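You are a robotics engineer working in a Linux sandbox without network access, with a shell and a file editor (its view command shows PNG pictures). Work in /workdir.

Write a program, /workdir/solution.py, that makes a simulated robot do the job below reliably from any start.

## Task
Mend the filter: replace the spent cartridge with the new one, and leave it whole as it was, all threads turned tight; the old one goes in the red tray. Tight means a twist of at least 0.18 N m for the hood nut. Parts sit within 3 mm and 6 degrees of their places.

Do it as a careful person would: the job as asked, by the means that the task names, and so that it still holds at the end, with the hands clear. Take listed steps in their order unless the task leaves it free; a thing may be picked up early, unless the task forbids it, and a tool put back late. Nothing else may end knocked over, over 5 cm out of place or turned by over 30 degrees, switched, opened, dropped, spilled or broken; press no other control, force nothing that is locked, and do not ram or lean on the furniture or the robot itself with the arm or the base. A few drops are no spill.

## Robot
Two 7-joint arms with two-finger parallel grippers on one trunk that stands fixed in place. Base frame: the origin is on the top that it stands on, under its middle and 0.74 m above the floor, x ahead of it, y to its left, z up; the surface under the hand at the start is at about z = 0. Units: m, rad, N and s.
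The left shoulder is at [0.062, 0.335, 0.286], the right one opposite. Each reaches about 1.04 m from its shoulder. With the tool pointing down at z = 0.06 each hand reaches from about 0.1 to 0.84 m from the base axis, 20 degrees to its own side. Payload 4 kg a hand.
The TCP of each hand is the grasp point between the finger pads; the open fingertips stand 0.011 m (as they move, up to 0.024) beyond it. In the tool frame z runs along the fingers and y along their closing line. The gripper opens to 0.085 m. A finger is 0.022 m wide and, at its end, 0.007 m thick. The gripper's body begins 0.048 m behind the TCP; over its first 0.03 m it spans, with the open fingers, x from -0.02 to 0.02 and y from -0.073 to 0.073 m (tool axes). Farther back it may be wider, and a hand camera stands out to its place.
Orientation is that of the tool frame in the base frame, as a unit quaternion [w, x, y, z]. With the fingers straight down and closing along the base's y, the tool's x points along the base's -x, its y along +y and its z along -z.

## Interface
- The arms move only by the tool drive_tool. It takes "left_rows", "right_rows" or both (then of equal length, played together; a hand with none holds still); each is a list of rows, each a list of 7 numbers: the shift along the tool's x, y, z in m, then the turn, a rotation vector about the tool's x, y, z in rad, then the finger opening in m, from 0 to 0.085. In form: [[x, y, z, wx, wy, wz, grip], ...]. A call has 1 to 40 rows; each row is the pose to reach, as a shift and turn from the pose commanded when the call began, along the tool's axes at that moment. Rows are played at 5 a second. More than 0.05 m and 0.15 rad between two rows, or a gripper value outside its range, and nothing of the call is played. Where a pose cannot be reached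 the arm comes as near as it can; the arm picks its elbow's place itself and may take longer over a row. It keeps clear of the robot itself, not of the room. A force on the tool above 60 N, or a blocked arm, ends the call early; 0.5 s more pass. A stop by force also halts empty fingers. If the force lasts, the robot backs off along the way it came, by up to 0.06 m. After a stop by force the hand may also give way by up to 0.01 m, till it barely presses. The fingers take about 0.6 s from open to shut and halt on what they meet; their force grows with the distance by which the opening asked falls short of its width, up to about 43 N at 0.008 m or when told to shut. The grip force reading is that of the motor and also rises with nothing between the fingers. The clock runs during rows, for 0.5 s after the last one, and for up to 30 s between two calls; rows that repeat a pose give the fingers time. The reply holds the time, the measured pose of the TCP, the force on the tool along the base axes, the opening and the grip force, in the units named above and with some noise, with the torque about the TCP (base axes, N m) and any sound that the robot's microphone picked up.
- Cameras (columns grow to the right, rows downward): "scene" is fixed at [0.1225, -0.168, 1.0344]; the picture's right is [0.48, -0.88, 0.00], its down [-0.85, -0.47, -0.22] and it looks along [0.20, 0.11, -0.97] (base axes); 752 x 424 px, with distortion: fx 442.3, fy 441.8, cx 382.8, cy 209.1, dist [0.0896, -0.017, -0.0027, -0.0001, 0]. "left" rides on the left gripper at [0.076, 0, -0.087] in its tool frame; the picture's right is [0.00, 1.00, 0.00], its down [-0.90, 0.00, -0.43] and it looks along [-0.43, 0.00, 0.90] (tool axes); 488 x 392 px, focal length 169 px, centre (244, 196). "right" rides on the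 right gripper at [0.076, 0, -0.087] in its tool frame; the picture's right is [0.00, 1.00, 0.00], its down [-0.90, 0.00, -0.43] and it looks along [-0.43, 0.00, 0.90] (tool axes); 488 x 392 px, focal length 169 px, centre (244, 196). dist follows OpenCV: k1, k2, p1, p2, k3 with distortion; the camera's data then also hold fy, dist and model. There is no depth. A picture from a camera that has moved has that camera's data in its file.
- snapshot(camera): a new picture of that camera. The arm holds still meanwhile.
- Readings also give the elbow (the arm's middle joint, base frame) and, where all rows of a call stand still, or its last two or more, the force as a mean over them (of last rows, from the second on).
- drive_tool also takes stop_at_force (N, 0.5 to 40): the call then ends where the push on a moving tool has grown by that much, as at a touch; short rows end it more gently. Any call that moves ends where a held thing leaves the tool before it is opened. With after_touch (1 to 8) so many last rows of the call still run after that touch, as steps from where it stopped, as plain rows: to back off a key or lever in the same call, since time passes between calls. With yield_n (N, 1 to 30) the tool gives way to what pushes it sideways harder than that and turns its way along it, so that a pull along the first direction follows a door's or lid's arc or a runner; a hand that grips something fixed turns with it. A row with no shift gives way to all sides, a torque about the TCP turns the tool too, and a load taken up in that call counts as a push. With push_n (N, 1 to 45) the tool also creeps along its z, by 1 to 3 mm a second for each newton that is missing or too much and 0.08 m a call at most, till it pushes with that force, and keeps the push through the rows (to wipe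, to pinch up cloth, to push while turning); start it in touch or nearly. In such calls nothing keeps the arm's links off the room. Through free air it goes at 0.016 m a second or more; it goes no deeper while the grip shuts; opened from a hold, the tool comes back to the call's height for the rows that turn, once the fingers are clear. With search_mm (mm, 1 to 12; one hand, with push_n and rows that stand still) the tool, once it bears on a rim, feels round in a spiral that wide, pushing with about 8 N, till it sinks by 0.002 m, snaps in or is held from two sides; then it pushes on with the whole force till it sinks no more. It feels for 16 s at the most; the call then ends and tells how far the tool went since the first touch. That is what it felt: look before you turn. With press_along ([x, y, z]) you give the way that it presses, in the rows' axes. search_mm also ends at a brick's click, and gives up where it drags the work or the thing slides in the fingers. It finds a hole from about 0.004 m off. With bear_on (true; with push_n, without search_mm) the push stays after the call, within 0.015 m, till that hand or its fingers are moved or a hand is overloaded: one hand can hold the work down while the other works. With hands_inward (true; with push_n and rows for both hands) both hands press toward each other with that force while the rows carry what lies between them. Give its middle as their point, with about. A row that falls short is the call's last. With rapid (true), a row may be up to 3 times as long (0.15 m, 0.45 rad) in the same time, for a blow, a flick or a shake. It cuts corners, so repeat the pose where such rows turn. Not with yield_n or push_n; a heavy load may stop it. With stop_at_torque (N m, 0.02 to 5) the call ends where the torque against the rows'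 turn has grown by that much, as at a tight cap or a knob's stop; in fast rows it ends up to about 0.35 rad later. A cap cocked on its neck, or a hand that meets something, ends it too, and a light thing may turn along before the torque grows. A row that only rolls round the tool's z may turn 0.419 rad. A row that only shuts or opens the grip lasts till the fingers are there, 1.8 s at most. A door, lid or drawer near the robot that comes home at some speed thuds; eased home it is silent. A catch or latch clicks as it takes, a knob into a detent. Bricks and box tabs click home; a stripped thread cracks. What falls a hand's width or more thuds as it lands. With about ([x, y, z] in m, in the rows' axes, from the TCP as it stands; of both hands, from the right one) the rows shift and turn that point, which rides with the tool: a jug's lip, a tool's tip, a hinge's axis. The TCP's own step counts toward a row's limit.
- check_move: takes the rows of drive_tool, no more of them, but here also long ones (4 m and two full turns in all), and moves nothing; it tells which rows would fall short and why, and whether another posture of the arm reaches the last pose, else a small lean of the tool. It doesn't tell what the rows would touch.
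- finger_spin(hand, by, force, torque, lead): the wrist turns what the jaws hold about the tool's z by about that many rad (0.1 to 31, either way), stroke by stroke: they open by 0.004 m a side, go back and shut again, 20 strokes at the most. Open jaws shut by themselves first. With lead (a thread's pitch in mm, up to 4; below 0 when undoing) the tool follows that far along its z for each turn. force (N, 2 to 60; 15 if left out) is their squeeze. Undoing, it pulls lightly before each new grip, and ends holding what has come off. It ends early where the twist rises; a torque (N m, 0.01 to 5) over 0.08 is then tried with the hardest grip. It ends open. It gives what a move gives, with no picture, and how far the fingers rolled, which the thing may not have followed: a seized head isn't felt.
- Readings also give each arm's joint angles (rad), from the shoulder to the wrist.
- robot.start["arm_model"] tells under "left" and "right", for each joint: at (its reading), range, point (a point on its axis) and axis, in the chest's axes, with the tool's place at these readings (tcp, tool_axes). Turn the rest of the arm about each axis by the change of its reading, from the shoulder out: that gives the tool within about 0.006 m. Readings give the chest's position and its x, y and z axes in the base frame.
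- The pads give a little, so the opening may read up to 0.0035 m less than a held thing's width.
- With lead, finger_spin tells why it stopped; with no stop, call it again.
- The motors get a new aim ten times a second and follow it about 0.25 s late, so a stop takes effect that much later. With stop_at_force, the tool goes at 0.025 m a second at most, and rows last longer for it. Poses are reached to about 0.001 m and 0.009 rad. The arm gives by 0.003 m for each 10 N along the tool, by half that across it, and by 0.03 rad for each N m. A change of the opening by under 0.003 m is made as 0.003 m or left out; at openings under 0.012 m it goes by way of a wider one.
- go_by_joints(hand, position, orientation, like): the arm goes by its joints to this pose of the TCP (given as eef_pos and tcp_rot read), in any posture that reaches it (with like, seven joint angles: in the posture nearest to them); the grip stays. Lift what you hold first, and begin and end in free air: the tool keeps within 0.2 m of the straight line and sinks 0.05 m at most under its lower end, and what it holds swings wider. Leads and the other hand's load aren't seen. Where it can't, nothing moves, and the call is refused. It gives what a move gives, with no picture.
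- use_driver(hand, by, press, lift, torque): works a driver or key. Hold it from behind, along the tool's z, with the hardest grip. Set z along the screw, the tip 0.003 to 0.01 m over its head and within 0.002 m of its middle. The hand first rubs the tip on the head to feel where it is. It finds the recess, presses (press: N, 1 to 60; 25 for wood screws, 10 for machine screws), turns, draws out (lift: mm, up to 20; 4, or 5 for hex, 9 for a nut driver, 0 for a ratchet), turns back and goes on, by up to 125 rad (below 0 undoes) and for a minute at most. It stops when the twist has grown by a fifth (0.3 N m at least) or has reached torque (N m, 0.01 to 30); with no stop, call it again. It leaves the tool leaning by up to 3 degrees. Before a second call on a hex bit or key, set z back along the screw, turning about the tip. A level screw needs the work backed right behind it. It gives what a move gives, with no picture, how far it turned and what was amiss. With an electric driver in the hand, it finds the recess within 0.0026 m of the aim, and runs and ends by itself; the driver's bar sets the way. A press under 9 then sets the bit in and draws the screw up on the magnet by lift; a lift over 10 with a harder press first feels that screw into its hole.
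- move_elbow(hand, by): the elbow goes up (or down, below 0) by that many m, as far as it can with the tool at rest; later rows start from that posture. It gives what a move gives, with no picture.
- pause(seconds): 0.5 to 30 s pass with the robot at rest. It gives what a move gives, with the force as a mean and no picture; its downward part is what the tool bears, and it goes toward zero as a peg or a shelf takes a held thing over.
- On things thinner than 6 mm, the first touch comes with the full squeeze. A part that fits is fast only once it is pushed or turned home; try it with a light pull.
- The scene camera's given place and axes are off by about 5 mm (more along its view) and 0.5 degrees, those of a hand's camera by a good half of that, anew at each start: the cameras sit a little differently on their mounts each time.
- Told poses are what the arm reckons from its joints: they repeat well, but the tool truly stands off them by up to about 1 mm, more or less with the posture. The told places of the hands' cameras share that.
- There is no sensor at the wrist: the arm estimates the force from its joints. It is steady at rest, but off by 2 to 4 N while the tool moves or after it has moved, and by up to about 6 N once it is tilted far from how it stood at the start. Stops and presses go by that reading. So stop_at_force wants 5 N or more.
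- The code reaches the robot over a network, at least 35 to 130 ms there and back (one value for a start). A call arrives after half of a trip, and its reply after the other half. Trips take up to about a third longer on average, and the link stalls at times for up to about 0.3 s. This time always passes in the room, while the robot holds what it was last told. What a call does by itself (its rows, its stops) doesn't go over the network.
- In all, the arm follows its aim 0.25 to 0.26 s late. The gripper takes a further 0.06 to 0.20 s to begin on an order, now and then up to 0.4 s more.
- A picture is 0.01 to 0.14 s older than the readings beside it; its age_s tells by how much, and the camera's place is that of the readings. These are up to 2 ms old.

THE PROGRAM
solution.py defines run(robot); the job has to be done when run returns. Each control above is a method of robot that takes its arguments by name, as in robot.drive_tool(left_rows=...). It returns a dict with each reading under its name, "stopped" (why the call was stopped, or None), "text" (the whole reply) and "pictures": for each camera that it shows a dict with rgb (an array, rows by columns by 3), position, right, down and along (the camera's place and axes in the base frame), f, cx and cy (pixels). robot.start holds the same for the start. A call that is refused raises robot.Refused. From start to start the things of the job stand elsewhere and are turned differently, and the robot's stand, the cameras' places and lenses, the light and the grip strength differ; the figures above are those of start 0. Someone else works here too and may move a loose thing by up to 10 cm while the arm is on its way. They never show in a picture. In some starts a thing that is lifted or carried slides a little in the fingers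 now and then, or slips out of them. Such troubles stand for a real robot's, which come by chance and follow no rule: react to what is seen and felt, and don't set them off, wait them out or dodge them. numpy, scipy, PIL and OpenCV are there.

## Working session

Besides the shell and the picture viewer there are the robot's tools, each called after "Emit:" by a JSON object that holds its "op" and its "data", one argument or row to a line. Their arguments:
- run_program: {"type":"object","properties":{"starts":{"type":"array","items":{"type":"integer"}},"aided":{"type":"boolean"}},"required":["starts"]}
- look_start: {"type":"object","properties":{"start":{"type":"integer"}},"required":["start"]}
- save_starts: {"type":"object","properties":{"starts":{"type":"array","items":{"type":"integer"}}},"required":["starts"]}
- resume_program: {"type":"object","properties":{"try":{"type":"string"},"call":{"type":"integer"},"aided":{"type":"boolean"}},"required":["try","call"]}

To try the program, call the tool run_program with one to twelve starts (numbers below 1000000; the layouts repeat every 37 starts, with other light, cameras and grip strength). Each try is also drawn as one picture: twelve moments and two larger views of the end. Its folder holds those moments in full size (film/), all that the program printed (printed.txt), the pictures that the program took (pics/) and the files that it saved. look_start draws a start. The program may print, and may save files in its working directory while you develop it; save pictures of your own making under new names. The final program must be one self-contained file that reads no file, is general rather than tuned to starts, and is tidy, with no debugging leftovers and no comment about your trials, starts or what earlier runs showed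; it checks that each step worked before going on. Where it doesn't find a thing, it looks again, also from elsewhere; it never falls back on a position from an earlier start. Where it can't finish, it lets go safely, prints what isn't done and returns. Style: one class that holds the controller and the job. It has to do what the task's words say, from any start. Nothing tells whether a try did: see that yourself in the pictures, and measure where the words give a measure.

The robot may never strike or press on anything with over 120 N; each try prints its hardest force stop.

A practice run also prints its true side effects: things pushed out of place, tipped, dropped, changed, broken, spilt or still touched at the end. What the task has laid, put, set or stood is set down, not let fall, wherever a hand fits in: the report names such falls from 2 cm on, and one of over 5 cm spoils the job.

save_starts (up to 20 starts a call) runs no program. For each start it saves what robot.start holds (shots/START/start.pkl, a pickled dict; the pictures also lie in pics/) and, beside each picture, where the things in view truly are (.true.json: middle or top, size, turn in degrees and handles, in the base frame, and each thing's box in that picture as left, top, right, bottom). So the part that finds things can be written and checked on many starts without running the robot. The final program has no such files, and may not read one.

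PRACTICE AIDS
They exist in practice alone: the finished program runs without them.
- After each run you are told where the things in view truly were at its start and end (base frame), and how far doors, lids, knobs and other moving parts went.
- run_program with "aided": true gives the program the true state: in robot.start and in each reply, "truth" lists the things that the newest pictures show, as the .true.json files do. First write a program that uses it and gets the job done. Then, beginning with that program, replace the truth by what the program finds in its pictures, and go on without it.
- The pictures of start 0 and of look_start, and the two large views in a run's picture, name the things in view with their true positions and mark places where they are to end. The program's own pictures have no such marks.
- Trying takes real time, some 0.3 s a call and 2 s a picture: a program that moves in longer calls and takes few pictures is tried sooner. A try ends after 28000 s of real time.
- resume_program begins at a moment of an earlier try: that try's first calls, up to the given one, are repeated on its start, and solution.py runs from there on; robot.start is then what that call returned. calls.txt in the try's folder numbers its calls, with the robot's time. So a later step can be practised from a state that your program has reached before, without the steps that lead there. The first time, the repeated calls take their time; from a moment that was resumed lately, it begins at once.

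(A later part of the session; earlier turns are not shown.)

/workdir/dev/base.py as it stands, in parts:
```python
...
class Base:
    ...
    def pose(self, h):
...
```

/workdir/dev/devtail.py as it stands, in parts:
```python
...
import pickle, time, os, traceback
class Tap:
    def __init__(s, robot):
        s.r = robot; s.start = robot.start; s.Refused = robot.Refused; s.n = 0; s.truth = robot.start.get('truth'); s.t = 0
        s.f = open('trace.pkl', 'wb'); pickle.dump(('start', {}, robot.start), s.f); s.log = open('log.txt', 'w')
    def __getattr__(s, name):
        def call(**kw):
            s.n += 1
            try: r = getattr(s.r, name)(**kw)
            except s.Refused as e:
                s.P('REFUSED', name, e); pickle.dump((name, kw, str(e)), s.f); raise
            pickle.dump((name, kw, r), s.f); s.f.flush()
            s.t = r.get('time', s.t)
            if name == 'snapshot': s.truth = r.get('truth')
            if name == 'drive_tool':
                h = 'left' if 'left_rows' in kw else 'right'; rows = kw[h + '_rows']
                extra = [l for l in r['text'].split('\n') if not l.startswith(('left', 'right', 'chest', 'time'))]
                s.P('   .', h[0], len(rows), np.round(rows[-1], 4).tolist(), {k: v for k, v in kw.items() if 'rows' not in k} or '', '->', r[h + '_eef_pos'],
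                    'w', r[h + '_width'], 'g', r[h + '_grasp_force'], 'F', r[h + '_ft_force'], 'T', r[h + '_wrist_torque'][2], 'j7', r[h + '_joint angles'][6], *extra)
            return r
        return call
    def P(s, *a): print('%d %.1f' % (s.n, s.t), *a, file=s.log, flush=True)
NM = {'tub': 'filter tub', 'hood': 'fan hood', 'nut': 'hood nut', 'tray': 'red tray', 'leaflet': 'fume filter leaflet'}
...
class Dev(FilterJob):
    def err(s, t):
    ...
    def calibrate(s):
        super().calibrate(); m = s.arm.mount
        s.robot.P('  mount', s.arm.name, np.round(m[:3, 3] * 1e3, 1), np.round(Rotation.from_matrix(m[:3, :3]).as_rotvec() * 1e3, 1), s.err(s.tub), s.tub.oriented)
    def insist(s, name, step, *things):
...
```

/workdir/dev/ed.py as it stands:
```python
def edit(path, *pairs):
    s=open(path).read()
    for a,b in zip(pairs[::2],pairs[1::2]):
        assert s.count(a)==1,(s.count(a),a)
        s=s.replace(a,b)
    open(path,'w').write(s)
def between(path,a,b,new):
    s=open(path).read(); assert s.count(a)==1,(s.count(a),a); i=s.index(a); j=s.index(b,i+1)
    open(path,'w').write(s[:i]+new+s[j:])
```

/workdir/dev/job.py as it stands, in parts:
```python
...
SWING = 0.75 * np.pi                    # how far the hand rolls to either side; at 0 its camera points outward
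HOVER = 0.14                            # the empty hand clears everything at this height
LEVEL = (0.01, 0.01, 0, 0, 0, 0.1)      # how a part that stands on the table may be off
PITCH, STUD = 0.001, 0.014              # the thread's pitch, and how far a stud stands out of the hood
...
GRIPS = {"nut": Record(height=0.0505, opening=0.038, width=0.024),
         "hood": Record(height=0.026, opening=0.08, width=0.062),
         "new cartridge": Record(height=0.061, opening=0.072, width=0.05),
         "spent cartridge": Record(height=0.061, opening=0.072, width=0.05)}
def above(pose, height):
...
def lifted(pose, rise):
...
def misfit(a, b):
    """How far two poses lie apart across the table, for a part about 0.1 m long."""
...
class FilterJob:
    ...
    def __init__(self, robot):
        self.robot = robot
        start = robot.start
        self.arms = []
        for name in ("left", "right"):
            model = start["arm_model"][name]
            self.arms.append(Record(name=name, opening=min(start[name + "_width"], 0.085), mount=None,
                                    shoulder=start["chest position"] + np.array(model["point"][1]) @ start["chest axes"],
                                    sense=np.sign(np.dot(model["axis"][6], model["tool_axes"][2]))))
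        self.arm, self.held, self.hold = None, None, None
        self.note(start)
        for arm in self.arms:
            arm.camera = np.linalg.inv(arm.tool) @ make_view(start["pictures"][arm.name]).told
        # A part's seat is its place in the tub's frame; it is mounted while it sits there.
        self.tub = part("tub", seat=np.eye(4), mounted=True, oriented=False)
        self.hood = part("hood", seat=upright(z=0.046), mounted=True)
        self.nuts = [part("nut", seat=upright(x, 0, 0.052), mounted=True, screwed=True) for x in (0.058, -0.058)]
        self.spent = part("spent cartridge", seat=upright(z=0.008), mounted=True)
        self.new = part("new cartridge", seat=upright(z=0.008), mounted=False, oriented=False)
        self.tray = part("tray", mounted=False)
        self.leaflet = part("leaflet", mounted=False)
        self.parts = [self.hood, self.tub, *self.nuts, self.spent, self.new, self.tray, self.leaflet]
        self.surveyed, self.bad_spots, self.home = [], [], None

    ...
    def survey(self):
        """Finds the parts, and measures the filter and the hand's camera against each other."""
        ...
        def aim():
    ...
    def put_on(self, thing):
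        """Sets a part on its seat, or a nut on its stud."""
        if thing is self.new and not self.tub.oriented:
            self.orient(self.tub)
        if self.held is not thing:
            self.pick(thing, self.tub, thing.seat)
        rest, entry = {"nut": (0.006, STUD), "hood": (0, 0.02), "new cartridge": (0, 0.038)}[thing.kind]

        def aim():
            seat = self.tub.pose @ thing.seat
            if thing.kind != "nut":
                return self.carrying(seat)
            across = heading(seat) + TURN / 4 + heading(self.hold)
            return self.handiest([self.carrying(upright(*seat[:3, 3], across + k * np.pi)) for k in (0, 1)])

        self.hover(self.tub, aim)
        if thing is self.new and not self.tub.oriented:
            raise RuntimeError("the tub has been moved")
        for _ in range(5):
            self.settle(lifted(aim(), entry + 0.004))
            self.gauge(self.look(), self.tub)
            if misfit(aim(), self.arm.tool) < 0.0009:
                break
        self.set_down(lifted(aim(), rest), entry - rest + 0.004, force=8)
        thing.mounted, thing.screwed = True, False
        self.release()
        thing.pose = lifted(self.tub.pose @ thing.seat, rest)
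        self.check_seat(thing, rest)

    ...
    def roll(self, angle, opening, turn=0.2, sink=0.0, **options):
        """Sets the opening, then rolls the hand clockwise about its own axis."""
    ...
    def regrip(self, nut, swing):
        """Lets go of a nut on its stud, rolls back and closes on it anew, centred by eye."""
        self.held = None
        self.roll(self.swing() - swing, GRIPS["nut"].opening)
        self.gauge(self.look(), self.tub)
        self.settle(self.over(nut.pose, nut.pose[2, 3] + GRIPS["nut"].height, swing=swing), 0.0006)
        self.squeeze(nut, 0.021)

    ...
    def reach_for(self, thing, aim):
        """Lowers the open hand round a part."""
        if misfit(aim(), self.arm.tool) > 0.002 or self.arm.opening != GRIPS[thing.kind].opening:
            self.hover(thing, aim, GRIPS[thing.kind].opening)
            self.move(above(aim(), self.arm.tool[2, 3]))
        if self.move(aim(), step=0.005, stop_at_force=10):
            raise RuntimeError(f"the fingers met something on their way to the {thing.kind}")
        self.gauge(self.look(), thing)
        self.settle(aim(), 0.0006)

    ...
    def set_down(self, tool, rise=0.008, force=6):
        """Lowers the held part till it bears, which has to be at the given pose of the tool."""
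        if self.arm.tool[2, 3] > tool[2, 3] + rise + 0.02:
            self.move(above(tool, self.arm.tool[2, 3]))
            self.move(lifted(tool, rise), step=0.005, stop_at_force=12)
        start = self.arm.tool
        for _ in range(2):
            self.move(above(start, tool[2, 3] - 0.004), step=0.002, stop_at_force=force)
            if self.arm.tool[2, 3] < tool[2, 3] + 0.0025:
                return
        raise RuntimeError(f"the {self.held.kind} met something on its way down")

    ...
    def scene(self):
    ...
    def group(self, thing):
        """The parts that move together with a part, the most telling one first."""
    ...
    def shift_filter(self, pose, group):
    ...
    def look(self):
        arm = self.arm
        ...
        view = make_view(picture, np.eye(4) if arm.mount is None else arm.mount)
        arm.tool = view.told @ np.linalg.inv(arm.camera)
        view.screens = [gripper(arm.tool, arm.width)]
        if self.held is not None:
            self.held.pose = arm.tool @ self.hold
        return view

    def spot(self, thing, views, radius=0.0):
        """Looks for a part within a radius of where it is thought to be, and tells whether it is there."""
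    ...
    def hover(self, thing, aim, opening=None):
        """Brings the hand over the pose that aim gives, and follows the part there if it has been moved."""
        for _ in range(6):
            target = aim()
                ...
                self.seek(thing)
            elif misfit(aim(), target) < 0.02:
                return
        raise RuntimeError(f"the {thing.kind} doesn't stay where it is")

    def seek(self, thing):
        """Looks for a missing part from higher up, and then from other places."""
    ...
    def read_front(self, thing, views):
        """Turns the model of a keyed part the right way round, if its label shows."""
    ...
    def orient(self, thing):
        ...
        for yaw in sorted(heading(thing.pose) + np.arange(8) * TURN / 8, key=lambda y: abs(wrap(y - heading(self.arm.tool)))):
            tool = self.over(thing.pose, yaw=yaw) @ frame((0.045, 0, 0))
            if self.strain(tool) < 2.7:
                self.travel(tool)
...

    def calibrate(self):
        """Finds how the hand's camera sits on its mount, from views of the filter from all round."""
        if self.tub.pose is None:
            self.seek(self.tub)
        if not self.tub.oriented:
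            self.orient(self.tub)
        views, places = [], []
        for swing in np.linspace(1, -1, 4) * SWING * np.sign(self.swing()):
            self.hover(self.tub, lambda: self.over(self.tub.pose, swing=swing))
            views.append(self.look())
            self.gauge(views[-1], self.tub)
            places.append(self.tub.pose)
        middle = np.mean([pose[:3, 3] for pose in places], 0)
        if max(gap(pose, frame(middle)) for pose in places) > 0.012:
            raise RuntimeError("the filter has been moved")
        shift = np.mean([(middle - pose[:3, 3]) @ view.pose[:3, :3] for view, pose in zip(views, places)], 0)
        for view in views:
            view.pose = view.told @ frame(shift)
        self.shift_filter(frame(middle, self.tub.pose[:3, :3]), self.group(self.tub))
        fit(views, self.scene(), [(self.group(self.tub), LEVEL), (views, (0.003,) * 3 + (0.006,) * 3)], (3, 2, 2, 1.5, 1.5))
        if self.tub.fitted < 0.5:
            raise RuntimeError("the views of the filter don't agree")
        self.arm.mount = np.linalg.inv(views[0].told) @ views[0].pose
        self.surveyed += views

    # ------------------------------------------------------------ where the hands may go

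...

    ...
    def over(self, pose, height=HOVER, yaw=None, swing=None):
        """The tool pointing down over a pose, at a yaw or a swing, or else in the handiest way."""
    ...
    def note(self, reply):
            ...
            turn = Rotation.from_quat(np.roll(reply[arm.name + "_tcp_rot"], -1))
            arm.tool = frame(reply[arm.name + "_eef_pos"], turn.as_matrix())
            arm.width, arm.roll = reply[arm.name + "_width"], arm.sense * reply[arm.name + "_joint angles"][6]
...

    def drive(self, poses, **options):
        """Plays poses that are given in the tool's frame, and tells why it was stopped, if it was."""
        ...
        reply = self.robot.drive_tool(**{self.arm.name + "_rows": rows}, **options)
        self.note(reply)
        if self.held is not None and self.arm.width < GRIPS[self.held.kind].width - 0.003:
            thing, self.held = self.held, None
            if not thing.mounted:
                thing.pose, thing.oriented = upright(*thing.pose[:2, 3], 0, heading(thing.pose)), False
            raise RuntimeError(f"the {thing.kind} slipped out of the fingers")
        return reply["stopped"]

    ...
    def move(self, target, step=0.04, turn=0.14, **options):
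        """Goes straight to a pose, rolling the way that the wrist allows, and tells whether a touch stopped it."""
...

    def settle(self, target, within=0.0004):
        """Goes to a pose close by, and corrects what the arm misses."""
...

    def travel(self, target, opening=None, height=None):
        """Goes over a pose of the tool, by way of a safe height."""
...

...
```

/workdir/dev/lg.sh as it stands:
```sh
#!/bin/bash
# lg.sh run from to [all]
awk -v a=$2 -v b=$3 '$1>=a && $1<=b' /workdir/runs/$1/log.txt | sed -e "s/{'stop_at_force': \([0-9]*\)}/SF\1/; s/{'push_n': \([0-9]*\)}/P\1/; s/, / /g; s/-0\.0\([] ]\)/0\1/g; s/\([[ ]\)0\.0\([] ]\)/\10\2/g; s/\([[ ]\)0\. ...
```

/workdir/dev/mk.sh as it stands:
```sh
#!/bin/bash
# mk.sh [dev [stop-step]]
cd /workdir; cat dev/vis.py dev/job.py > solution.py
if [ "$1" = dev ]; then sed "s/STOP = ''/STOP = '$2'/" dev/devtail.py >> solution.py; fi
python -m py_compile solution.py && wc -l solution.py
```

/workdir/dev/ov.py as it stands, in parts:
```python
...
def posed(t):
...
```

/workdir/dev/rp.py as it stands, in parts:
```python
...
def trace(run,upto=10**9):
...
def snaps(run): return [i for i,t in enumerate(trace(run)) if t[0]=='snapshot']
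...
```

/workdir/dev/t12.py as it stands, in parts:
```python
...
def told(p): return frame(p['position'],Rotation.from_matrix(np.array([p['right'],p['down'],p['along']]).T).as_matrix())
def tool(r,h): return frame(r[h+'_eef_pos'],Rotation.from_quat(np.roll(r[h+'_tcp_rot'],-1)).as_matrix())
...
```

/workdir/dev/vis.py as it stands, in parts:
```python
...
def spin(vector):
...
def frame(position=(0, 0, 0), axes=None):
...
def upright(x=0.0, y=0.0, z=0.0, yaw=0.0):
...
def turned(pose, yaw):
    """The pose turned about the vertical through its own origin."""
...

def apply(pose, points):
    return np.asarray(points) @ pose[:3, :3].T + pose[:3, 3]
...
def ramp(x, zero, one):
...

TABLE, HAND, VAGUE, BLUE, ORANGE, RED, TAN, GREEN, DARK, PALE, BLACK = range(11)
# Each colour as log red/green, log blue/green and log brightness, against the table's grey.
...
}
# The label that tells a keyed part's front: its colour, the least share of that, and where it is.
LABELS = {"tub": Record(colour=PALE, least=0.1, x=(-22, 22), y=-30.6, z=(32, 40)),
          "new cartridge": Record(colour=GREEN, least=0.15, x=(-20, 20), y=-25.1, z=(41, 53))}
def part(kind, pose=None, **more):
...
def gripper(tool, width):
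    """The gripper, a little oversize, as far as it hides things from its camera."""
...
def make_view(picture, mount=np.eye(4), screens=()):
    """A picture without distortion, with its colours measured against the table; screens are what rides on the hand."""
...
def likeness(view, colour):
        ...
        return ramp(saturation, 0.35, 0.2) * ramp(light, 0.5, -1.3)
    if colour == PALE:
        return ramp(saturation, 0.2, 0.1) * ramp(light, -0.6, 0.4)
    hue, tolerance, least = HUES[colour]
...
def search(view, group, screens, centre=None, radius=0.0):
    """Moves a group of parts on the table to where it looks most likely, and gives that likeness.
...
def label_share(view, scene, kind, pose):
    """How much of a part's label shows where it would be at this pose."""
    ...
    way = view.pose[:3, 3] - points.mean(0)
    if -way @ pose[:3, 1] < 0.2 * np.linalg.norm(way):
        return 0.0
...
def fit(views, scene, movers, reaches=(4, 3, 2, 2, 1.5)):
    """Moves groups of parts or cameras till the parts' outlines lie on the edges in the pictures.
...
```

```bash
cd /workdir; cat > dev/t13.py <<'E'
import sys,re
for run in sys.argv[1:]:
    out=[];cur=None
    for l in open(f'/workdir/runs/{run}/log.txt'):
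        if 'STEP tighten' in l or 'TROUBLE' in l and cur is not None: print(run,' '.join(out[-9:])); out=[]; cur=1; print('  ',l.strip()[:60])
        elif 'STEP' in l:
            if out: print(run,len(out),' '.join(out[-9:]))
            out=[]; cur=None
        if cur and 'push_n' in l:
            m=re.search(r' w (\S+) g (\S+) F \[.*, (\S+)\] T (\S+)',l); out.append('[w%.1f F%s T%s'%(float(m[1])*1e3,m[3],m[4]))
        if cur and 'gauge' in l and out and not out[-1].endswith(']') and 'yaw' in l:
            out[-1]+=' y%s]'%re.search(r'yaw (\S+)',l)[1]
E
python dev/t13.py 017_start0 017_start11 017_start13 | cut -c1-400; ls -la --time-style=full-iso runs/017_start0 | head; ls -la --time-style=full-iso runs/017_start0/pics | sed -n '4,6p;100,103p'
```

```text
017_start0 
   339 567.8 STEP tighten the first nut
017_start0 41 [w24.0 F12.6 T-0.02 y-51.0] [w24.0 F14.0 T-0.04 y-51.0] [w24.0 F13.4 T-0.1 y-51.0] [w24.0 F11.6 T-0.09 y-51.0] [w24.0 F10.2 T-0.11 y-50.0] [w24.0 F14.0 T-0.04 y-50.0] [w24.0 F10.2 T0.21 y-51.0] [w24.0 F12.2 T0.14 y-51.0] [w24.3 F13.1 T0.45 y-55.0]
017_start0 
   524 816.4 STEP tighten the second nut
017_start0 [w25.9 F13.3 T-0.08 y-62.0] [w25.9 F14.7 T0.04 y-62.0] [w25.9 F14.3 T0.12 y-62.0] [w25.9 F10.9 T0.15 y-62.0] [w24.8 F9.4 T-0.05 y-62.0] [w24.0 F13.3 T0.23 y-62.0] [w24.0 F9.9 T0.31 y-62.0] [w24.3 F13.5 T0.42 y-62.0] [w24.3 F13.8 T0.4 y-72.0]
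   667 1020.2 TROUBLE the hood isn't seen where it should be ['
017_start0 [w25.7 F11.4 T0.0 y-72.0] [w24.0 F9.8 T0.31 y-73.0] [w24.3 F13.3 T0.2 y-85.0]
   690 1045.9 TROUBLE the hood isn't seen where it should be ['
017_start0 1 [w25.7 F13.6 T0.42 y-90.0]
017_start11 
   547 841.5 STEP tighten the first nut
017_start11 [w25.9 F12.5 T-0.09 y5.0] [w25.9 F14.0 T-0.09 y5.0] [w25.9 F12.1 T-0.01 y5.0] [w25.9 F13.3 T-0.2 y5.0] [w25.9 F12.7 T-0.15 y5.0] [w25.9 F12.8 T0.14 y5.0] [w25.2 F11.9 T-0.06 y5.0] [w23.9 F13.4 T0.14 y5.0] [w23.9 F13.2 T0.17 y-1.0]
   691 1049.6 TROUBLE the hood isn't seen where it should be ['
017_start11 [w25.6 F12.8 T0.11 y-16.0]
   707 1067.5 TROUBLE the hood isn't seen where it should be ['
017_start11 [w23.9 F11.7 T0.01 y-29.0]
   723 1084.0 TROUBLE the hood isn't seen where it should be ['
017_start11 [w23.9 F12.8 T0.28 y-30.0] [w23.9 F12.6 T0.36 y-40.0]
   742 1103.5 TROUBLE the hood isn't seen where it should be ['
017_start11 [w25.6 F12.6 T0.17 y-40.0] [w23.9 F12.7 T0.4 y-40.0] [w23.9 F12.6 T0.18 y-50.0]
   763 1125.5 TROUBLE the hood isn't seen where it should be ['
017_start13 
   334 617.3 STEP tighten the first nut
017_start13 43 [w25.6 F12.9 T-0.08 y-104.0] [w25.6 F11.1 T0.02 y-104.0] [w25.2 F13.3 T-0.05 y-104.0] [w25.2 F12.8 T0.17 y-104.0] [w25.2 F10.9 T0.17 y-104.0] [w26.0 F10.3 T0.45 y-104.0] [w25.2 F9.8 T-0.07 y-104.0] [w23.9 F13.1 T0.25 y-106.0] [w24.4 F13.8 T0.38 y-112.0]
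017_start13 
   570 921.8 STEP tighten the second nut
017_start13 [w23.9 F12.0 T0.0 y-109.0] [w23.9 F13.5 T0.0 y-109.0] [w23.9 F10.3 T0.16 y-110.0] [w23.9 F14.0 T0.01 y-110.0] [w23.9 F14.1 T0.15 y-110.0] [w23.9 F13.3 T0.18 y-110.0] [w23.9 F12.6 T0.29 y-111.0] [w24.4 F11.0 T0.03 y-114.0] [w24.4 F12.8 T0.53 y-120.0]
   713 1130.0 TROUBLE the hood isn't seen where it should be ['
017_start13 [w25.6 F9.0 T0.06 y-121.0] [w23.9 F11.6 T0.25 y-123.0] [w23.9 F10.0 T0.28 y-135.0]
   735 1152.9 TROUBLE the hood isn't seen where it should be ['
017_start13 [w24.4 F10.8 T0.18 y-149.0]
   754 1173.5 TROUBLE the hood isn't seen where it should be ['
017_start13 [w23.9 F11.5 T0.42 y-150.0] [w24.4 F13.5 T0.21 y-162.0]
   775 1195.1 TROUBLE the hood isn't seen where it should be ['
017_start13 [w25.6 F11.4 T0.08 y-162.0] [w23.9 F12.6 T0.29 y-162.0] [w24.4 F12.6 T0.3 y-175.0]
   796 1217.9 TROUBLE the hood isn't seen where it should be ['
total 127896
drwxr-xr-x  4 agent agent      4096 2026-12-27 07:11:52.501686055 +0000 .
drwxr-xr-x 29 agent agent      4096 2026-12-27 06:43:45.657633900 +0000 ..
-rw-r--r--  1 agent agent     16355 1970-01-01 00:00:00.000000000 +0000 calls.txt
drwxr-xr-x  2 agent agent      4096 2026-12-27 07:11:52.449686054 +0000 film
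-rw-r--r--  1 agent agent   1510482 1970-01-01 00:00:00.000000000 +0000 film.png
-rw-r--r--  1 agent agent    107281 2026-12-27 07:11:15.809684921 +0000 log.txt
drwxr-xr-x  2 agent agent     20480 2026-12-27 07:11:14.240082992 +0000 pics
-rw-r--r--  1 agent agent       344 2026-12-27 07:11:15.809684921 +0000 printed.txt
-rw-r--r--  1 agent agent     62191 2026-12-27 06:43:45.669278478 +0000 solution.py
-rw-r--r-- 1 agent agent    193 1970-01-01 00:00:00.000000000 +0000 000_left.json
-rw-r--r-- 1 agent agent 292492 1970-01-01 00:00:00.000000000 +0000 000_left.png
-rw-r--r-- 1 agent agent    195 1970-01-01 00:00:00.000000000 +0000 000_right.json
-rw-r--r-- 1 agent agent    203 1970-01-01 00:00:00.000000000 +0000 217_left.json
-rw-r--r-- 1 agent agent 297490 1970-01-01 00:00:00.000000000 +0000 217_left.png
-rw-r--r-- 1 agent agent    200 1970-01-01 00:00:00.000000000 +0000 220_left.json
-rw-r--r-- 1 agent agent 295579 1970-01-01 00:00:00.000000000 +0000 220_left.png
```

```bash
cd /workdir; W=120 dev/lg.sh 017_start7 0 70 | head -40; python -c "
import sys; sys.path.insert(0,'dev')
from rp import *
print([n for n in snaps('017_start7') if n<70])
"; cat dev/t8.py | head -40
```

```text
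0 0 STEP find the parts
0 0 spot .8 True [.61 .48 .43] leafl [714.4 153.4 129.9] -137.6 tilt60.0 f0.46 ERR [-18.6 4.4 -3.1] yaw -138.0 tilt 0
0 0 spot .8 True [.89 .89 .91] tub [495.4 380.9 33.0] 67.3 tilt0.0 f0.36 ERR [2.4 -2.1 0] yaw -113.0 tilt 0
0 0 spot .8 True [.95 .95 .46] tray [728.4 466.4 4.0] 36.1 tilt0.0 f0.06 ERR [5.4 -1.6 0] yaw -146.0 tilt None
0 0 spot .8 False [.38 .41 .3 ] new cartridge None
6 27.2 spot 0 True [.91] tub [491.2 382.6 33.0] 66.8 tilt0.0 f0.67 ERR [-1.8 -.4 0] yaw -113.0 tilt 0
8 29.0 spot 0 True [.91] tub [491.0 382.4 33.0] 66.9 tilt0.0 f0.54 ERR [-2.0 -.6 0] yaw -113.0 tilt 0
10 31.4 spot 0 True [.96] tub [491.1 384.1 33.0] 66.8 tilt0.0 f0.76 ERR [-1.9 1.1 0] yaw -113.0 tilt 0
12 35.0 spot 0 True [.92] tub [491.9 381.0 33.0] 66.9 tilt0.0 f0.58 ERR [-1.1 -2.0 0] yaw -113.0 tilt 0
14 39.6 spot 0 True [.91] tub [493.0 385.4 33.0] 66.6 tilt0.0 f0.56 ERR [0 2.4 0] yaw -113.0 tilt 0
17 46.2 spot 0 True [.93] tub [493.7 381.1 33.0] 66.6 tilt0.0 f0.37 ERR [.7 -1.9 0] yaw -113.0 tilt 0
20 54.0 spot 0 True [.93] tub [494.8 385.6 33.0] 66.8 tilt0.0 f0.58 ERR [1.8 2.6 0] yaw -113.0 tilt 0
23 62.8 spot 0 True [.96] tub [495.2 382.3 33.0] 66.6 tilt0.0 f0.58 ERR [2.2 -.7 0] yaw -113.0 tilt 0
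23 62.8 TROUBLE the label of the tub isn't to be seen ['survey' 'choose_arm' 'calibrate' 'calibrate' 'orient']
24 64.2 spot .8 False [.38 .42 .3 ] new cartridge None
26 71.7 spot 0 True [.91] tub [491.1 382.6 33.0] 66.7 tilt0.0 f0.66 ERR [-1.9 -.4 0] yaw -113.0 tilt 0
28 73.3 spot 0 True [.91] tub [491.0 382.5 33.0] 66.9 tilt0.0 f0.53 ERR [-2.0 -.5 0] yaw -113.0 tilt 0
30 75.7 spot 0 True [.96] tub [491.6 384.5 33.0] 66.8 tilt0.0 f0.71 ERR [-1.4 1.5 0] yaw -113.0 tilt 0
32 79.3 spot 0 True [.93] tub [492.1 381.2 33.0] 66.9 tilt0.0 f0.63 ERR [-.9 -1.8 0] yaw -113.0 tilt 0
34 83.9 spot 0 True [.92] tub [493.0 385.1 33.0] 66.6 tilt0.0 f0.58 ERR [0 2.1 0] yaw -113.0 tilt 0
37 90.7 spot 0 True [.92] tub [493.7 381.2 33.0] 66.7 tilt0.0 f0.38 ERR [.7 -1.8 0] yaw -113.0 tilt 0
40 98.5 spot 0 True [.93] tub [494.7 385.3 33.0] 66.8 tilt0.0 f0.65 ERR [1.7 2.3 0] yaw -113.0 tilt 0
43 107.2 spot 0 True [.96] tub [494.9 382.3 33.0] 66.6 tilt0.0 f0.59 ERR [1.9 -.7 0] yaw -113.0 tilt 0
43 107.2 TROUBLE the label of the tub isn't to be seen ['survey' 'choose_arm' 'calibrate' 'calibrate' 'orient']
44 108.7 spot .8 False [.38 .42 .3 ] new cartridge None
46 116.2 spot 0 True [.91] tub [491.2 382.6 33.0] 66.7 tilt0.0 f0.65 ERR [-1.8 -.4 0] yaw -113.0 tilt 0
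48 117.8 spot 0 True [.91] tub [491.0 382.3 33.0] 66.9 tilt0.0 f0.56 ERR [-2.0 -.7 0] yaw -113.0 tilt 0
50 120.2 spot 0 True [.96] tub [491.4 384.3 33.0] 66.9 tilt0.0 f0.78 ERR [-1.6 1.3 0] yaw -113.0 tilt 0
52 123.8 spot 0 True [.93] tub [492.2 380.9 33.0] 66.8 tilt0.0 f0.68 ERR [-.8 -2.1 0] yaw -113.0 tilt 0
54 128.4 spot 0 True [.91] tub [492.6 385.4 33.0] 66.6 tilt0.0 f0.54 ERR [-.4 2.4 0] yaw -113.0 tilt 0
57 135.1 spot 0 True [.92] tub [493.8 381.1 33.0] 66.6 tilt0.0 f0.39 ERR [.8 -1.9 0] yaw -113.0 tilt 0
59 137.1 spot 0 True [.91] tub [495.3 381.9 33.0] -113.4 tilt0.0 f0.45 ERR [2.3 -1.1 0] yaw -113.0 tilt 0
60 137.1 gauge tub [495.3 382.0 33.0] -113.4 tilt0.0 f0.41 ERR [2.3 -1.0 0] yaw -113.0 tilt 0 
62 141.0 spot 0 True [.89] tub [492.2 381.2 33.0] -112.9 tilt0.0 f0.52 ERR [-.8 -1.8 0] yaw -113.0 tilt 0
63 141.0 gauge tub [492.2 381.2 33.0] -112.9 tilt0.0 f0.49 ERR [-.8 -1.8 0] yaw -113.0 tilt 0 
65 144.9 spot 0 True [.92] tub [491.2 384.3 33.0] -113.4 tilt0.0 f0.55 ERR [-1.8 1.3 0] yaw -113.0 tilt 0
66 144.9 gauge tub [491.4 384.3 33.0] -113.3 tilt0.0 f0.60 ERR [-1.6 1.3 0] yaw -113.0 tilt 0 
68 148.8 spot 0 True [.9] tub [494.4 385.1 33.0] -113.1 tilt0.0 f0.55 ERR [1.4 2.1 0] yaw -113.0 tilt 0
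69 148.8 gauge tub [494.4 385.1 33.0] -113.1 tilt0.0 f0.51 ERR [1.4 2.1 0] yaw -113.0 tilt 0 
69 148.8 mount left [ . -3.5 -.1] [-8.2 -1.8 -1. ] tub [493.4 383.2 33.0] -113.2 tilt0.0 f0.59 ERR [.4 .2 0] yaw -113.0 
[6, 8, 10, 12, 14, 17, 20, 23, 26, 28, 30, 32, 34, 37, 40, 43, 46, 48, 50, 52, 54, 57, 59, 60, 62, 63, 65, 66, 68, 69]
from ov import *
from vis import *
import time
NM={'tub':'filter tub','hood':'fan hood','nut':'hood nut','new cartridge':'new cartridge','spent cartridge':'spent cartridge'}
m=np.load('mount.npy'); M=frame(m[:3],spin(m[3:]))
def load(l):
    w=W.get(l['tag'],.085); v=make_view(l['pic'],M,[gripper(camtool(l['pic']),w)])
    sc=[part(k,posed(t)) for k,n in NM.items() for t in tr(l,n)]+[part('tray',upright(.31,.127,0,np.radians(-102+90)))]
    return v,sc
if __name__=='__main__':
  for run in ('004_start0','007_start0','008_start0','009_start0'):
    for l in loadlog(run):
        if l['cam']!='left': continue
        v,sc=load(l); out='%-10s'%l['tag']
        for t in sc:
            if t.kind in LABELS and gap(t.pose,v.pose)<.25:
                out+=' '+t.kind[:3]+' '+' '.join('%.2f'%label_share(v,sc,t.kind,turned(t.pose,y)) for y in np.arange(0,6.2,LOOKS[t.kind].period))
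        for t in sc:
            if t.kind in('nut','spent cartridge','hood') and t.pose[2,3]<.007 and gap(t.pose,v.pose)<.25:
                P=t.pose; t.pose=upright(.04,-.03)@P
                s=search(v,[t],v.screens+besides(sc,[t]),t.pose[:2,3],.13); e0=gap(t.pose,P)*1e3
                fit([v],sc,[([t],(.01,.01,0,0,0,.1))]); out+=' | %s %.2f %.1f %.2f %.1f'%(t.kind[:3],s,e0,t.fitted,gap(t.pose,P)*1e3); t.pose=P
        print(out,flush=True)
```

```bash
cd /workdir; python dev/rp.py 017_start7 8,10,12,14,17,20,23,57 124,110,364,290 1.6 4
```

```text
(no output)
```

View /workdir/dev/a.png

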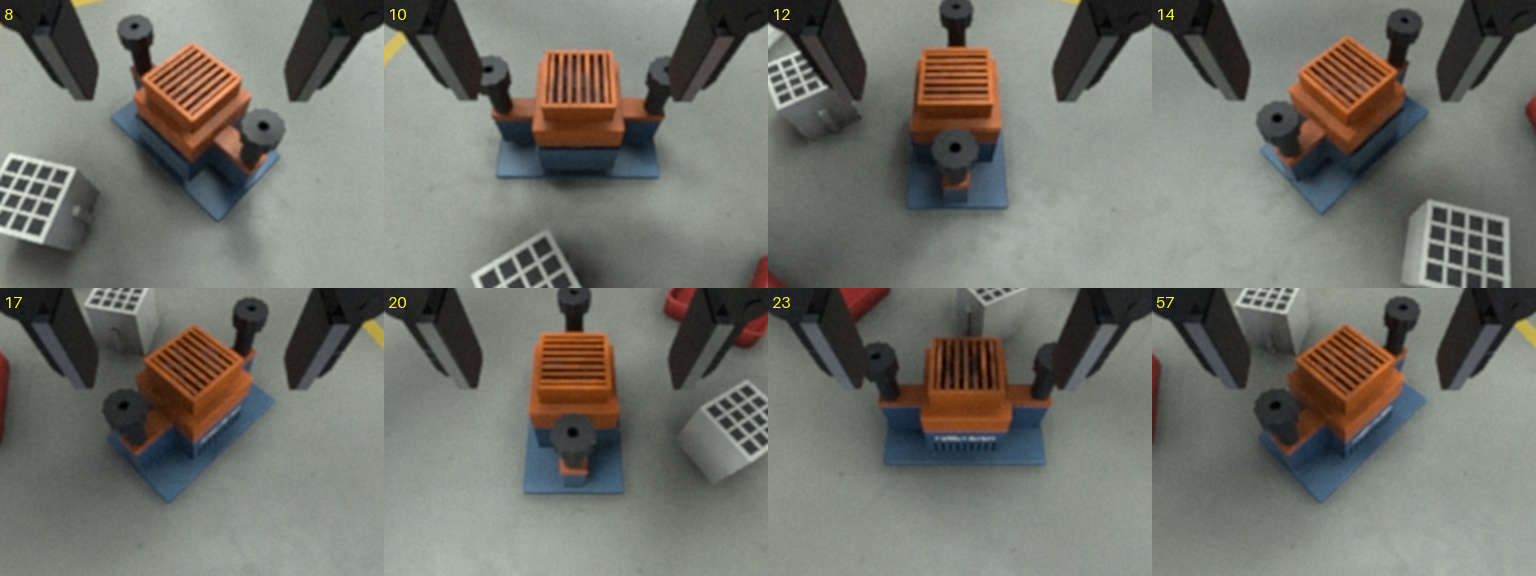

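```bash
cd /workdir; cat > dev/t14.py <<'E'
import sys; sys.path.insert(0,'/workdir/dev')
from rp import *; from vis import *; import vis
from ov import posed
def marks(view):
    blue=np.log(cv2.GaussianBlur(view.rgb[...,2],(0,0),0.6)+8)
    return ramp(cv2.morphologyEx(blue,cv2.MORPH_TOPHAT,np.ones((5,5))),0.1,0.3)
vis.likeness_=vis.likeness
vis.likeness=lambda v,c: marks(v) if c==PALE else vis.likeness_(v,c)
LABELS['tub'].z=(24,41)
CAM=frame((.0763,0,-.0873),spin((-.3488,-.3488,1.5425)))
def things(r):
    T=r['truth']; return T['things'] if isinstance(T,dict) else T
for run in sys.argv[1:]:
    T=trace(run,70); out=[]
    for i,(n,kw,r) in enumerate(T):
        if n=='snapshot' and kw['camera']!='scene':
            p=r['pictures'][kw['camera']]; v=make_view(p); tool=v.told@np.linalg.inv(CAM)
            if tool[2,3]<.13: continue
            v.screens=[gripper(tool,.085)]
            t=[x for x in things(r) if x['name']=='filter tub']
            if not t: continue
            P=posed(t[0]); sc=[part('tub',P),part('hood',P@upright(z=.046))]+[part('nut',P@upright(x,0,.052)) for x in(.058,-.058)]
            fit([v],sc,[(sc,(.01,.01,0,0,0,.1))]); P=sc[0].pose
            out.append('%d:%.2f/%.2f'%(i,label_share(v,sc,'tub',P),label_share(v,sc,'tub',turned(P,np.pi))))
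    print(run,*out)
E
python dev/t14.py 017_start0 017_start7 017_start11 017_start13
```

```text
017_start0 3:0.00/0.00 5:0.00/0.00 7:0.66/0.00 9:0.00/0.00 10:0.00/0.00 12:0.00/0.00 13:0.00/0.00 15:0.00/0.00 16:0.00/0.00 18:0.00/0.00 19:0.00/0.00 22:0.00/0.00
017_start7 6:0.00/0.01 8:0.00/0.01 10:0.00/0.00 12:0.00/0.00 14:0.00/0.03 17:0.64/0.00 20:0.00/0.00 23:0.43/0.00 26:0.00/0.01 28:0.00/0.02 30:0.00/0.00 32:0.00/0.00 34:0.00/0.03 37:0.66/0.00 40:0.00/0.00 43:0.32/0.00 46:0.00/0.00 48:0.00/0.02 50:0.00/0.01 52:0.00/0.00 54:0.00/0.04 57:0.65/0.00 59:0.67/0.00 60:0.69/0.00 62:0.00/0.00 63:0.00/0.00 65:0.00/0.00 66:0.00/0.00 68:0.00/0.00 69:0.00/0.00
017_start11 5:0.00/0.00 7:0.00/0.04 9:0.00/0.00 11:0.00/0.00 13:0.00/0.02 16:0.66/0.00 19:0.00/0.00 22:0.40/0.00 25:0.00/0.00 27:0.00/0.02 29:0.00/0.00 31:0.00/0.00 33:0.00/0.04 36:0.65/0.00 39:0.00/0.00 42:0.42/0.00 44:0.65/0.00 45:0.65/0.00 47:0.00/0.00 48:0.00/0.00 50:0.00/0.00 51:0.00/0.00 53:0.00/0.00 54:0.00/0.00 57:0.63/0.00
017_start13 5:0.00/0.00 7:0.00/0.03 9:0.00/0.04 11:0.00/0.00 13:0.00/0.02 16:0.67/0.00 18:0.70/0.00 19:0.71/0.00 21:0.00/0.00 22:0.00/0.00 24:0.00/0.00 25:0.00/0.01 27:0.00/0.00 28:0.00/0.00 31:0.00/0.00
```

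```bash
cd /workdir; cp dev/job.py dev/job_v1.py; cp dev/vis.py dev/vis_v1.py; cat > /tmp/e1.py <<'E'
import sys; sys.path.insert(0,'/workdir/dev')
from ed import *
V='/workdir/dev/vis.py'; J='/workdir/dev/job.py'
edit(V,'''# The label that tells a keyed part's front: its colour, the least share of that, and where it is.
LABELS = {"tub": Record(colour=PALE, least=0.1, x=(-22, 22), y=-30.6, z=(32, 40)),''',
'''# The label that tells a keyed part's front: its colour, the least share of that, and where it is.
LABELS = {"tub": Record(colour=LETTERS, least=0.15, x=(-22, 22), y=-30.6, z=(24, 41)),''',
'DARK, PALE, BLACK = range(11)','DARK, PALE, BLACK, LETTERS = range(12)',
'''    if colour == PALE:
''','''    if colour == LETTERS:
        return ramp(cv2.morphologyEx(light + blue, cv2.MORPH_TOPHAT, np.ones((5, 5))), 0.1, 0.3)
    if colour == PALE:
''','< 0.2 * np.linalg.norm(way)','< 0.15 * np.linalg.norm(way)')
edit(V,'cv2.morphologyEx(light + blue,','cv2.morphologyEx(light + (2 * blue - red) / 3,')
edit(J,'''mount=None,
''','''mount=None, bias=0,
''','''            arm.camera = np.linalg.inv(arm.tool) @ make_view(start["pictures"][arm.name]).told
''','''            arm.goal, arm.camera = arm.tool, np.linalg.inv(arm.tool) @ make_view(start["pictures"][arm.name]).told
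''','''        arm.tool = view.told @ np.linalg.inv(arm.camera)
''','''        tool = view.told @ np.linalg.inv(arm.camera)
        shift = tool[:3, 3] - arm.tool[:3, 3]
        arm.tool, arm.goal, arm.bias = tool, frame(shift) @ arm.goal, arm.bias + shift
''','''frame(reply[arm.name + "_eef_pos"], turn''','''frame(np.array(reply[arm.name + "_eef_pos"]) + arm.bias, turn''',
'''        self.note(reply)
        if self.held''','''        self.note(reply)
        goal = self.arm.goal @ poses[-1]
        # Each move lands a little beside the pose commanded, which the next rows start from, so that is kept track of.
        close = not reply["stopped"] and np.linalg.norm(goal[:3, 3] - self.arm.tool[:3, 3]) < 0.0015
        self.arm.goal = blend([goal, self.arm.tool], (0.7, 0.3)) if close else self.arm.tool
        if self.held''','''            start = self.arm.tool
            yaw''','''            start = self.arm.goal
            yaw''')
edit(V,'''def apply(pose''','''def blend(poses, weights=None):
    poses = np.array(poses)
    return frame(np.average(poses[:, :3, 3], 0, weights), Rotation.from_matrix(poses[:, :3, :3]).mean(weights).as_matrix())


def apply(pose''')
between(J,'    def calibrate(self):','    # ------------------------------------------------------------ where the hands','''    def calibrate(self):
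        """Finds how the hand's camera sits on its mount, from views of the filter from all round."""
        arm = self.arm
        if self.tub.pose is None:
            self.seek(self.tub)
        views, places, cameras = [], [], []
        for swing in np.linspace(1, -1, 4) * SWING * np.sign(self.swing()):
            views.append(self.hover(self.tub, lambda: self.over(self.tub.pose, swing=swing) @ ASIDE))
            places.append(self.tub.pose)
            cameras.append(np.linalg.inv(frame(-arm.bias) @ arm.tool) @ views[-1].told)
        middle = blend(places)
        if max(misfit(pose, middle) for pose in places) > 0.012:
            raise RuntimeError("the filter has been moved")
        shift = np.mean([(middle - pose)[:3, 3] @ view.pose[:3, :3] for view, pose in zip(views, places)], 0)
        for view in views:
            view.pose = view.told @ frame(shift)
        self.shift_filter(middle, self.group(self.tub))
        fit(views, self.scene(), [(self.group(self.tub), LEVEL), (views, (0.003,) * 3 + (0.006,) * 3)], (3, 2, 2, 1.5, 1.5))
        if self.tub.fitted < 0.5:
            raise RuntimeError("the views of the filter don't agree")
        arm.mount, arm.camera = np.linalg.inv(views[0].told) @ views[0].pose, blend(cameras)
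        self.surveyed += views
        self.read_front(self.tub, views)

''')
edit(J,'''            elif misfit(aim(), target) < 0.02:
                return
''','''            elif misfit(aim(), target) < 0.02:
                return view
''','LEVEL = (0.01','ASIDE = frame((0.045, 0, 0))            # from here, the camera sees the side of what is under the hand\nLEVEL = (0.01',
'@ frame((0.045, 0, 0))\n            if','@ ASIDE\n            if')
between(J,'    def settle(self','    def travel(','')
s=open(J).read()
s=s.replace('self.settle(self.over(nut.pose, nut.pose[2, 3] + GRIPS["nut"].height, swing=swing), 0.0006)','self.move(self.over(nut.pose, nut.pose[2, 3] + GRIPS["nut"].height, swing=swing))').replace('self.settle(aim(), 0.0006)','self.move(aim())').replace('self.settle(lifted(aim(), entry + 0.004))','self.move(lifted(aim(), entry + 0.004), step=0.01)')
open(J,'w').write(s)
edit('/workdir/dev/devtail.py',"print('%d %.1f' % (s.n, s.t), *a","print('%d %.1f' % (s.n, s.t), *a, '@%d/%d' % (time.time() - T0, time.process_time())","class Tap:","T0 = time.time()\nclass Tap:",
"s.err(s.tub), s.tub.oriented)","np.round(s.arm.camera[:3, 3] * 1e3, 1), s.err(s.tub), s.tub.oriented)")
E
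python /tmp/e1.py; dev/mk.sh dev; cat >> solution.py <<'E'
class Exp(Dev):
    def run(s):
        P = s.robot.P
        s.survey()
        nut = s.nuts[0]
        s.hover(s.tub, lambda: s.over(nut.pose, swing=1.0))
        P('ZONLY')
        for d in (.002, .002, .002, -.002, -.002, .0002, .0001, .00005):
            s.drive([frame((0, 0, d))] * 2)
        P('ROLLONLY')
        for d in (.05, .05, -.05, -.05): s.roll(d, s.arm.opening)
        for k, mode in enumerate(('pos', 'bear', 'pos', 'bear')):
            nut = s.nuts[k // 2]
            P('MODE', mode)
            s.reach_for(nut, lambda: s.over(nut.pose, nut.pose[2, 3] + GRIPS["nut"].height, swing=1.0))
            s.regrip(nut, 1.0); s.held = None
            s.roll(0, 0.0)
            if mode == 'pos':
                s.drive([frame((0, 0, z)) for z in (.002, .004, .0055, .0055)])
            for j in range(2):
                if mode == 'pos': s.roll(.14, 0.0, turn=.07)
                else: s.roll(.14, 0.0, turn=.07, push_n=18, bear_on=True)
                s.roll(0, 0.0)
            s.roll(0, 0.04)
            s.roll(0, 0.04)
            s.spot(s.tub, [s.look()])
            s.move(above(s.arm.tool, HOVER), step=.015)
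def run(robot): Exp(Tap(robot)).run()
E
```

```text
1201 solution.py
```

Emit:
{"op": "run_program", "data": {
  "starts": [0,11,21],
  "aided": true
}}

```text
start 0: the program ran to its end; ended at 125 s after 104 calls; force stops 0; side effects: none; picture: runs/018_start0/film.png
truly, at the start (base frame, m): filter tub middle [0.236, -0.107, 0.033], turned -54.0 degrees; new cartridge middle [0.376, -0.126, 0.028], turned 65.0 degrees; fan hood middle [0.236, -0.107, 0.066], turned -54.0 degrees; hood nut middle [0.202, -0.06, 0.072], turned -54.0 degrees; hood nut middle [0.27, -0.154, 0.072], turned -54.0 degrees; red tray top [0.31, 0.127, 0.004], turned -102.0 degrees; fume filter leaflet middle [0.619, -0.176, 0.133], turned -91.0 degrees; extruder cover middle [0.39, -0.495, 0.007], turned -84.0 degrees; extruder body middle [0.38, -0.595, 0.011], turned -98.0 degrees; tension lever middle [0.27, -0.529, 0.007], turned -80.0 degrees; scrap tray middle [0.31, 0.127, 0.013], turned -102.0 degrees; extruder leaflet middle [0.609, -0.73, 0.133], turned -90.0 degrees; pivot bush middle [0.28, -0.62, 0.008], turned -90.0 degrees
truly, at the end (base frame, m): filter tub middle [0.245, -0.107, 0.033], turned -62.0 degrees; new cartridge middle [0.376, -0.126, 0.028], turned 65.0 degrees; fan hood middle [0.245, -0.107, 0.066], turned -62.0 degrees; hood nut middle [0.218, -0.056, 0.072], turned -92.0 degrees; hood nut middle [0.272, -0.158, 0.072], turned -86.0 degrees; red tray top [0.31, 0.127, 0.004], turned -102.0 degrees; scrap tray middle [0.31, 0.127, 0.013], turned -102.0 degrees; extruder cover middle [0.39, -0.495, 0.007], turned -84.0 degrees; extruder body middle [0.38, -0.595, 0.011], turned -98.0 degrees; tension lever middle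 [0.27, -0.529, 0.007], turned -80.0 degrees; fume filter leaflet middle [0.619, -0.176, 0.133], turned -91.0 degrees; extruder leaflet middle [0.609, -0.73, 0.133], turned -90.0 degrees; pivot bush middle [0.28, -0.62, 0.008], turned -90.0 degrees

start 11: the program ran to its end; ended at 137 s after 108 calls; force stops 0; side effects: none; picture: runs/018_start11/film.png
truly, at the start (base frame, m): filter tub middle [0.473, 0.049, 0.033], turned -9.0 degrees; new cartridge middle [0.46, -0.075, 0.028], turned -36.0 degrees; fan hood middle [0.473, 0.049, 0.066], turned -9.0 degrees; hood nut middle [0.416, 0.058, 0.072], turned -9.0 degrees; hood nut middle [0.531, 0.04, 0.072], turned -9.0 degrees; red tray top [0.179, 0.076, 0.004], turned 26.0 degrees; fume filter leaflet middle [0.536, 0.273, 0.133], turned -5.0 degrees; scrap tray middle [0.179, 0.076, 0.013], turned 26.0 degrees
truly, at the end (base frame, m): filter tub middle [0.473, 0.05, 0.033], turned -10.0 degrees; new cartridge middle [0.46, -0.075, 0.028], turned -36.0 degrees; fan hood middle [0.473, 0.05, 0.066], turned -10.0 degrees; hood nut middle [0.416, 0.06, 0.072], turned -25.0 degrees; hood nut middle [0.531, 0.04, 0.072], turned -33.0 degrees; red tray top [0.179, 0.076, 0.004], turned 26.0 degrees; fume filter leaflet middle [0.536, 0.273, 0.133], turned -5.0 degrees; scrap tray middle [0.179, 0.076, 0.013], turned 26.0 degrees; extruder cover middle [0.795, 0.09, 0.007], turned 6.0 degrees; tension lever middle [0.829, -0.03, 0.007], turned 10.0 degrees

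start 21: the program ran to its end; ended at 140 s after 107 calls; force stops 0; side effects: none; picture: runs/018_start21/film.png
truly, at the start (base frame, m): filter tub middle [0.365, -0.089, 0.033], turned -111.0 degrees; new cartridge middle [0.177, -0.134, 0.028], turned 121.0 degrees; fan hood middle [0.365, -0.089, 0.066], turned -111.0 degrees; hood nut middle [0.386, -0.035, 0.072], turned -111.0 degrees; hood nut middle [0.344, -0.143, 0.072], turned -111.0 degrees; red tray top [0.396, 0.093, 0.004], turned -57.0 degrees; extruder cover middle [0.39, -0.495, 0.007], turned -84.0 degrees; fume filter leaflet middle [0.613, -0.091, 0.133], turned -92.0 degrees; tension lever middle [0.27, -0.529, 0.007], turned -80.0 degrees; scrap tray middle [0.396, 0.093, 0.013], turned -57.0 degrees; extruder body middle [0.38, -0.595, 0.011], turned -98.0 degrees; pivot bush middle [0.28, -0.62, 0.008], turned -90.0 degrees
truly, at the end (base frame, m): filter tub middle [0.366, -0.09, 0.033], turned -113.0 degrees; new cartridge middle [0.177, -0.134, 0.028], turned 121.0 degrees; fan hood middle [0.366, -0.09, 0.066], turned -113.0 degrees; hood nut middle [0.388, -0.037, 0.072], turned -122.0 degrees; hood nut middle [0.343, -0.144, 0.072], turned -130.0 degrees; red tray top [0.396, 0.093, 0.004], turned -57.0 degrees; fume filter leaflet middle [0.613, -0.091, 0.133], turned -92.0 degrees; scrap tray middle [0.396, 0.093, 0.013], turned -57.0 degrees; tension lever middle [0.27, -0.529, 0.007], turned -80.0 degrees; extruder cover middle [0.39, -0.495, 0.007], turned -84.0 degrees; extruder body middle [0.38, -0.595, 0.011], turned -98.0 degrees; pivot bush middle [0.28, -0.62, 0.008], turned -90.0 degrees
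```

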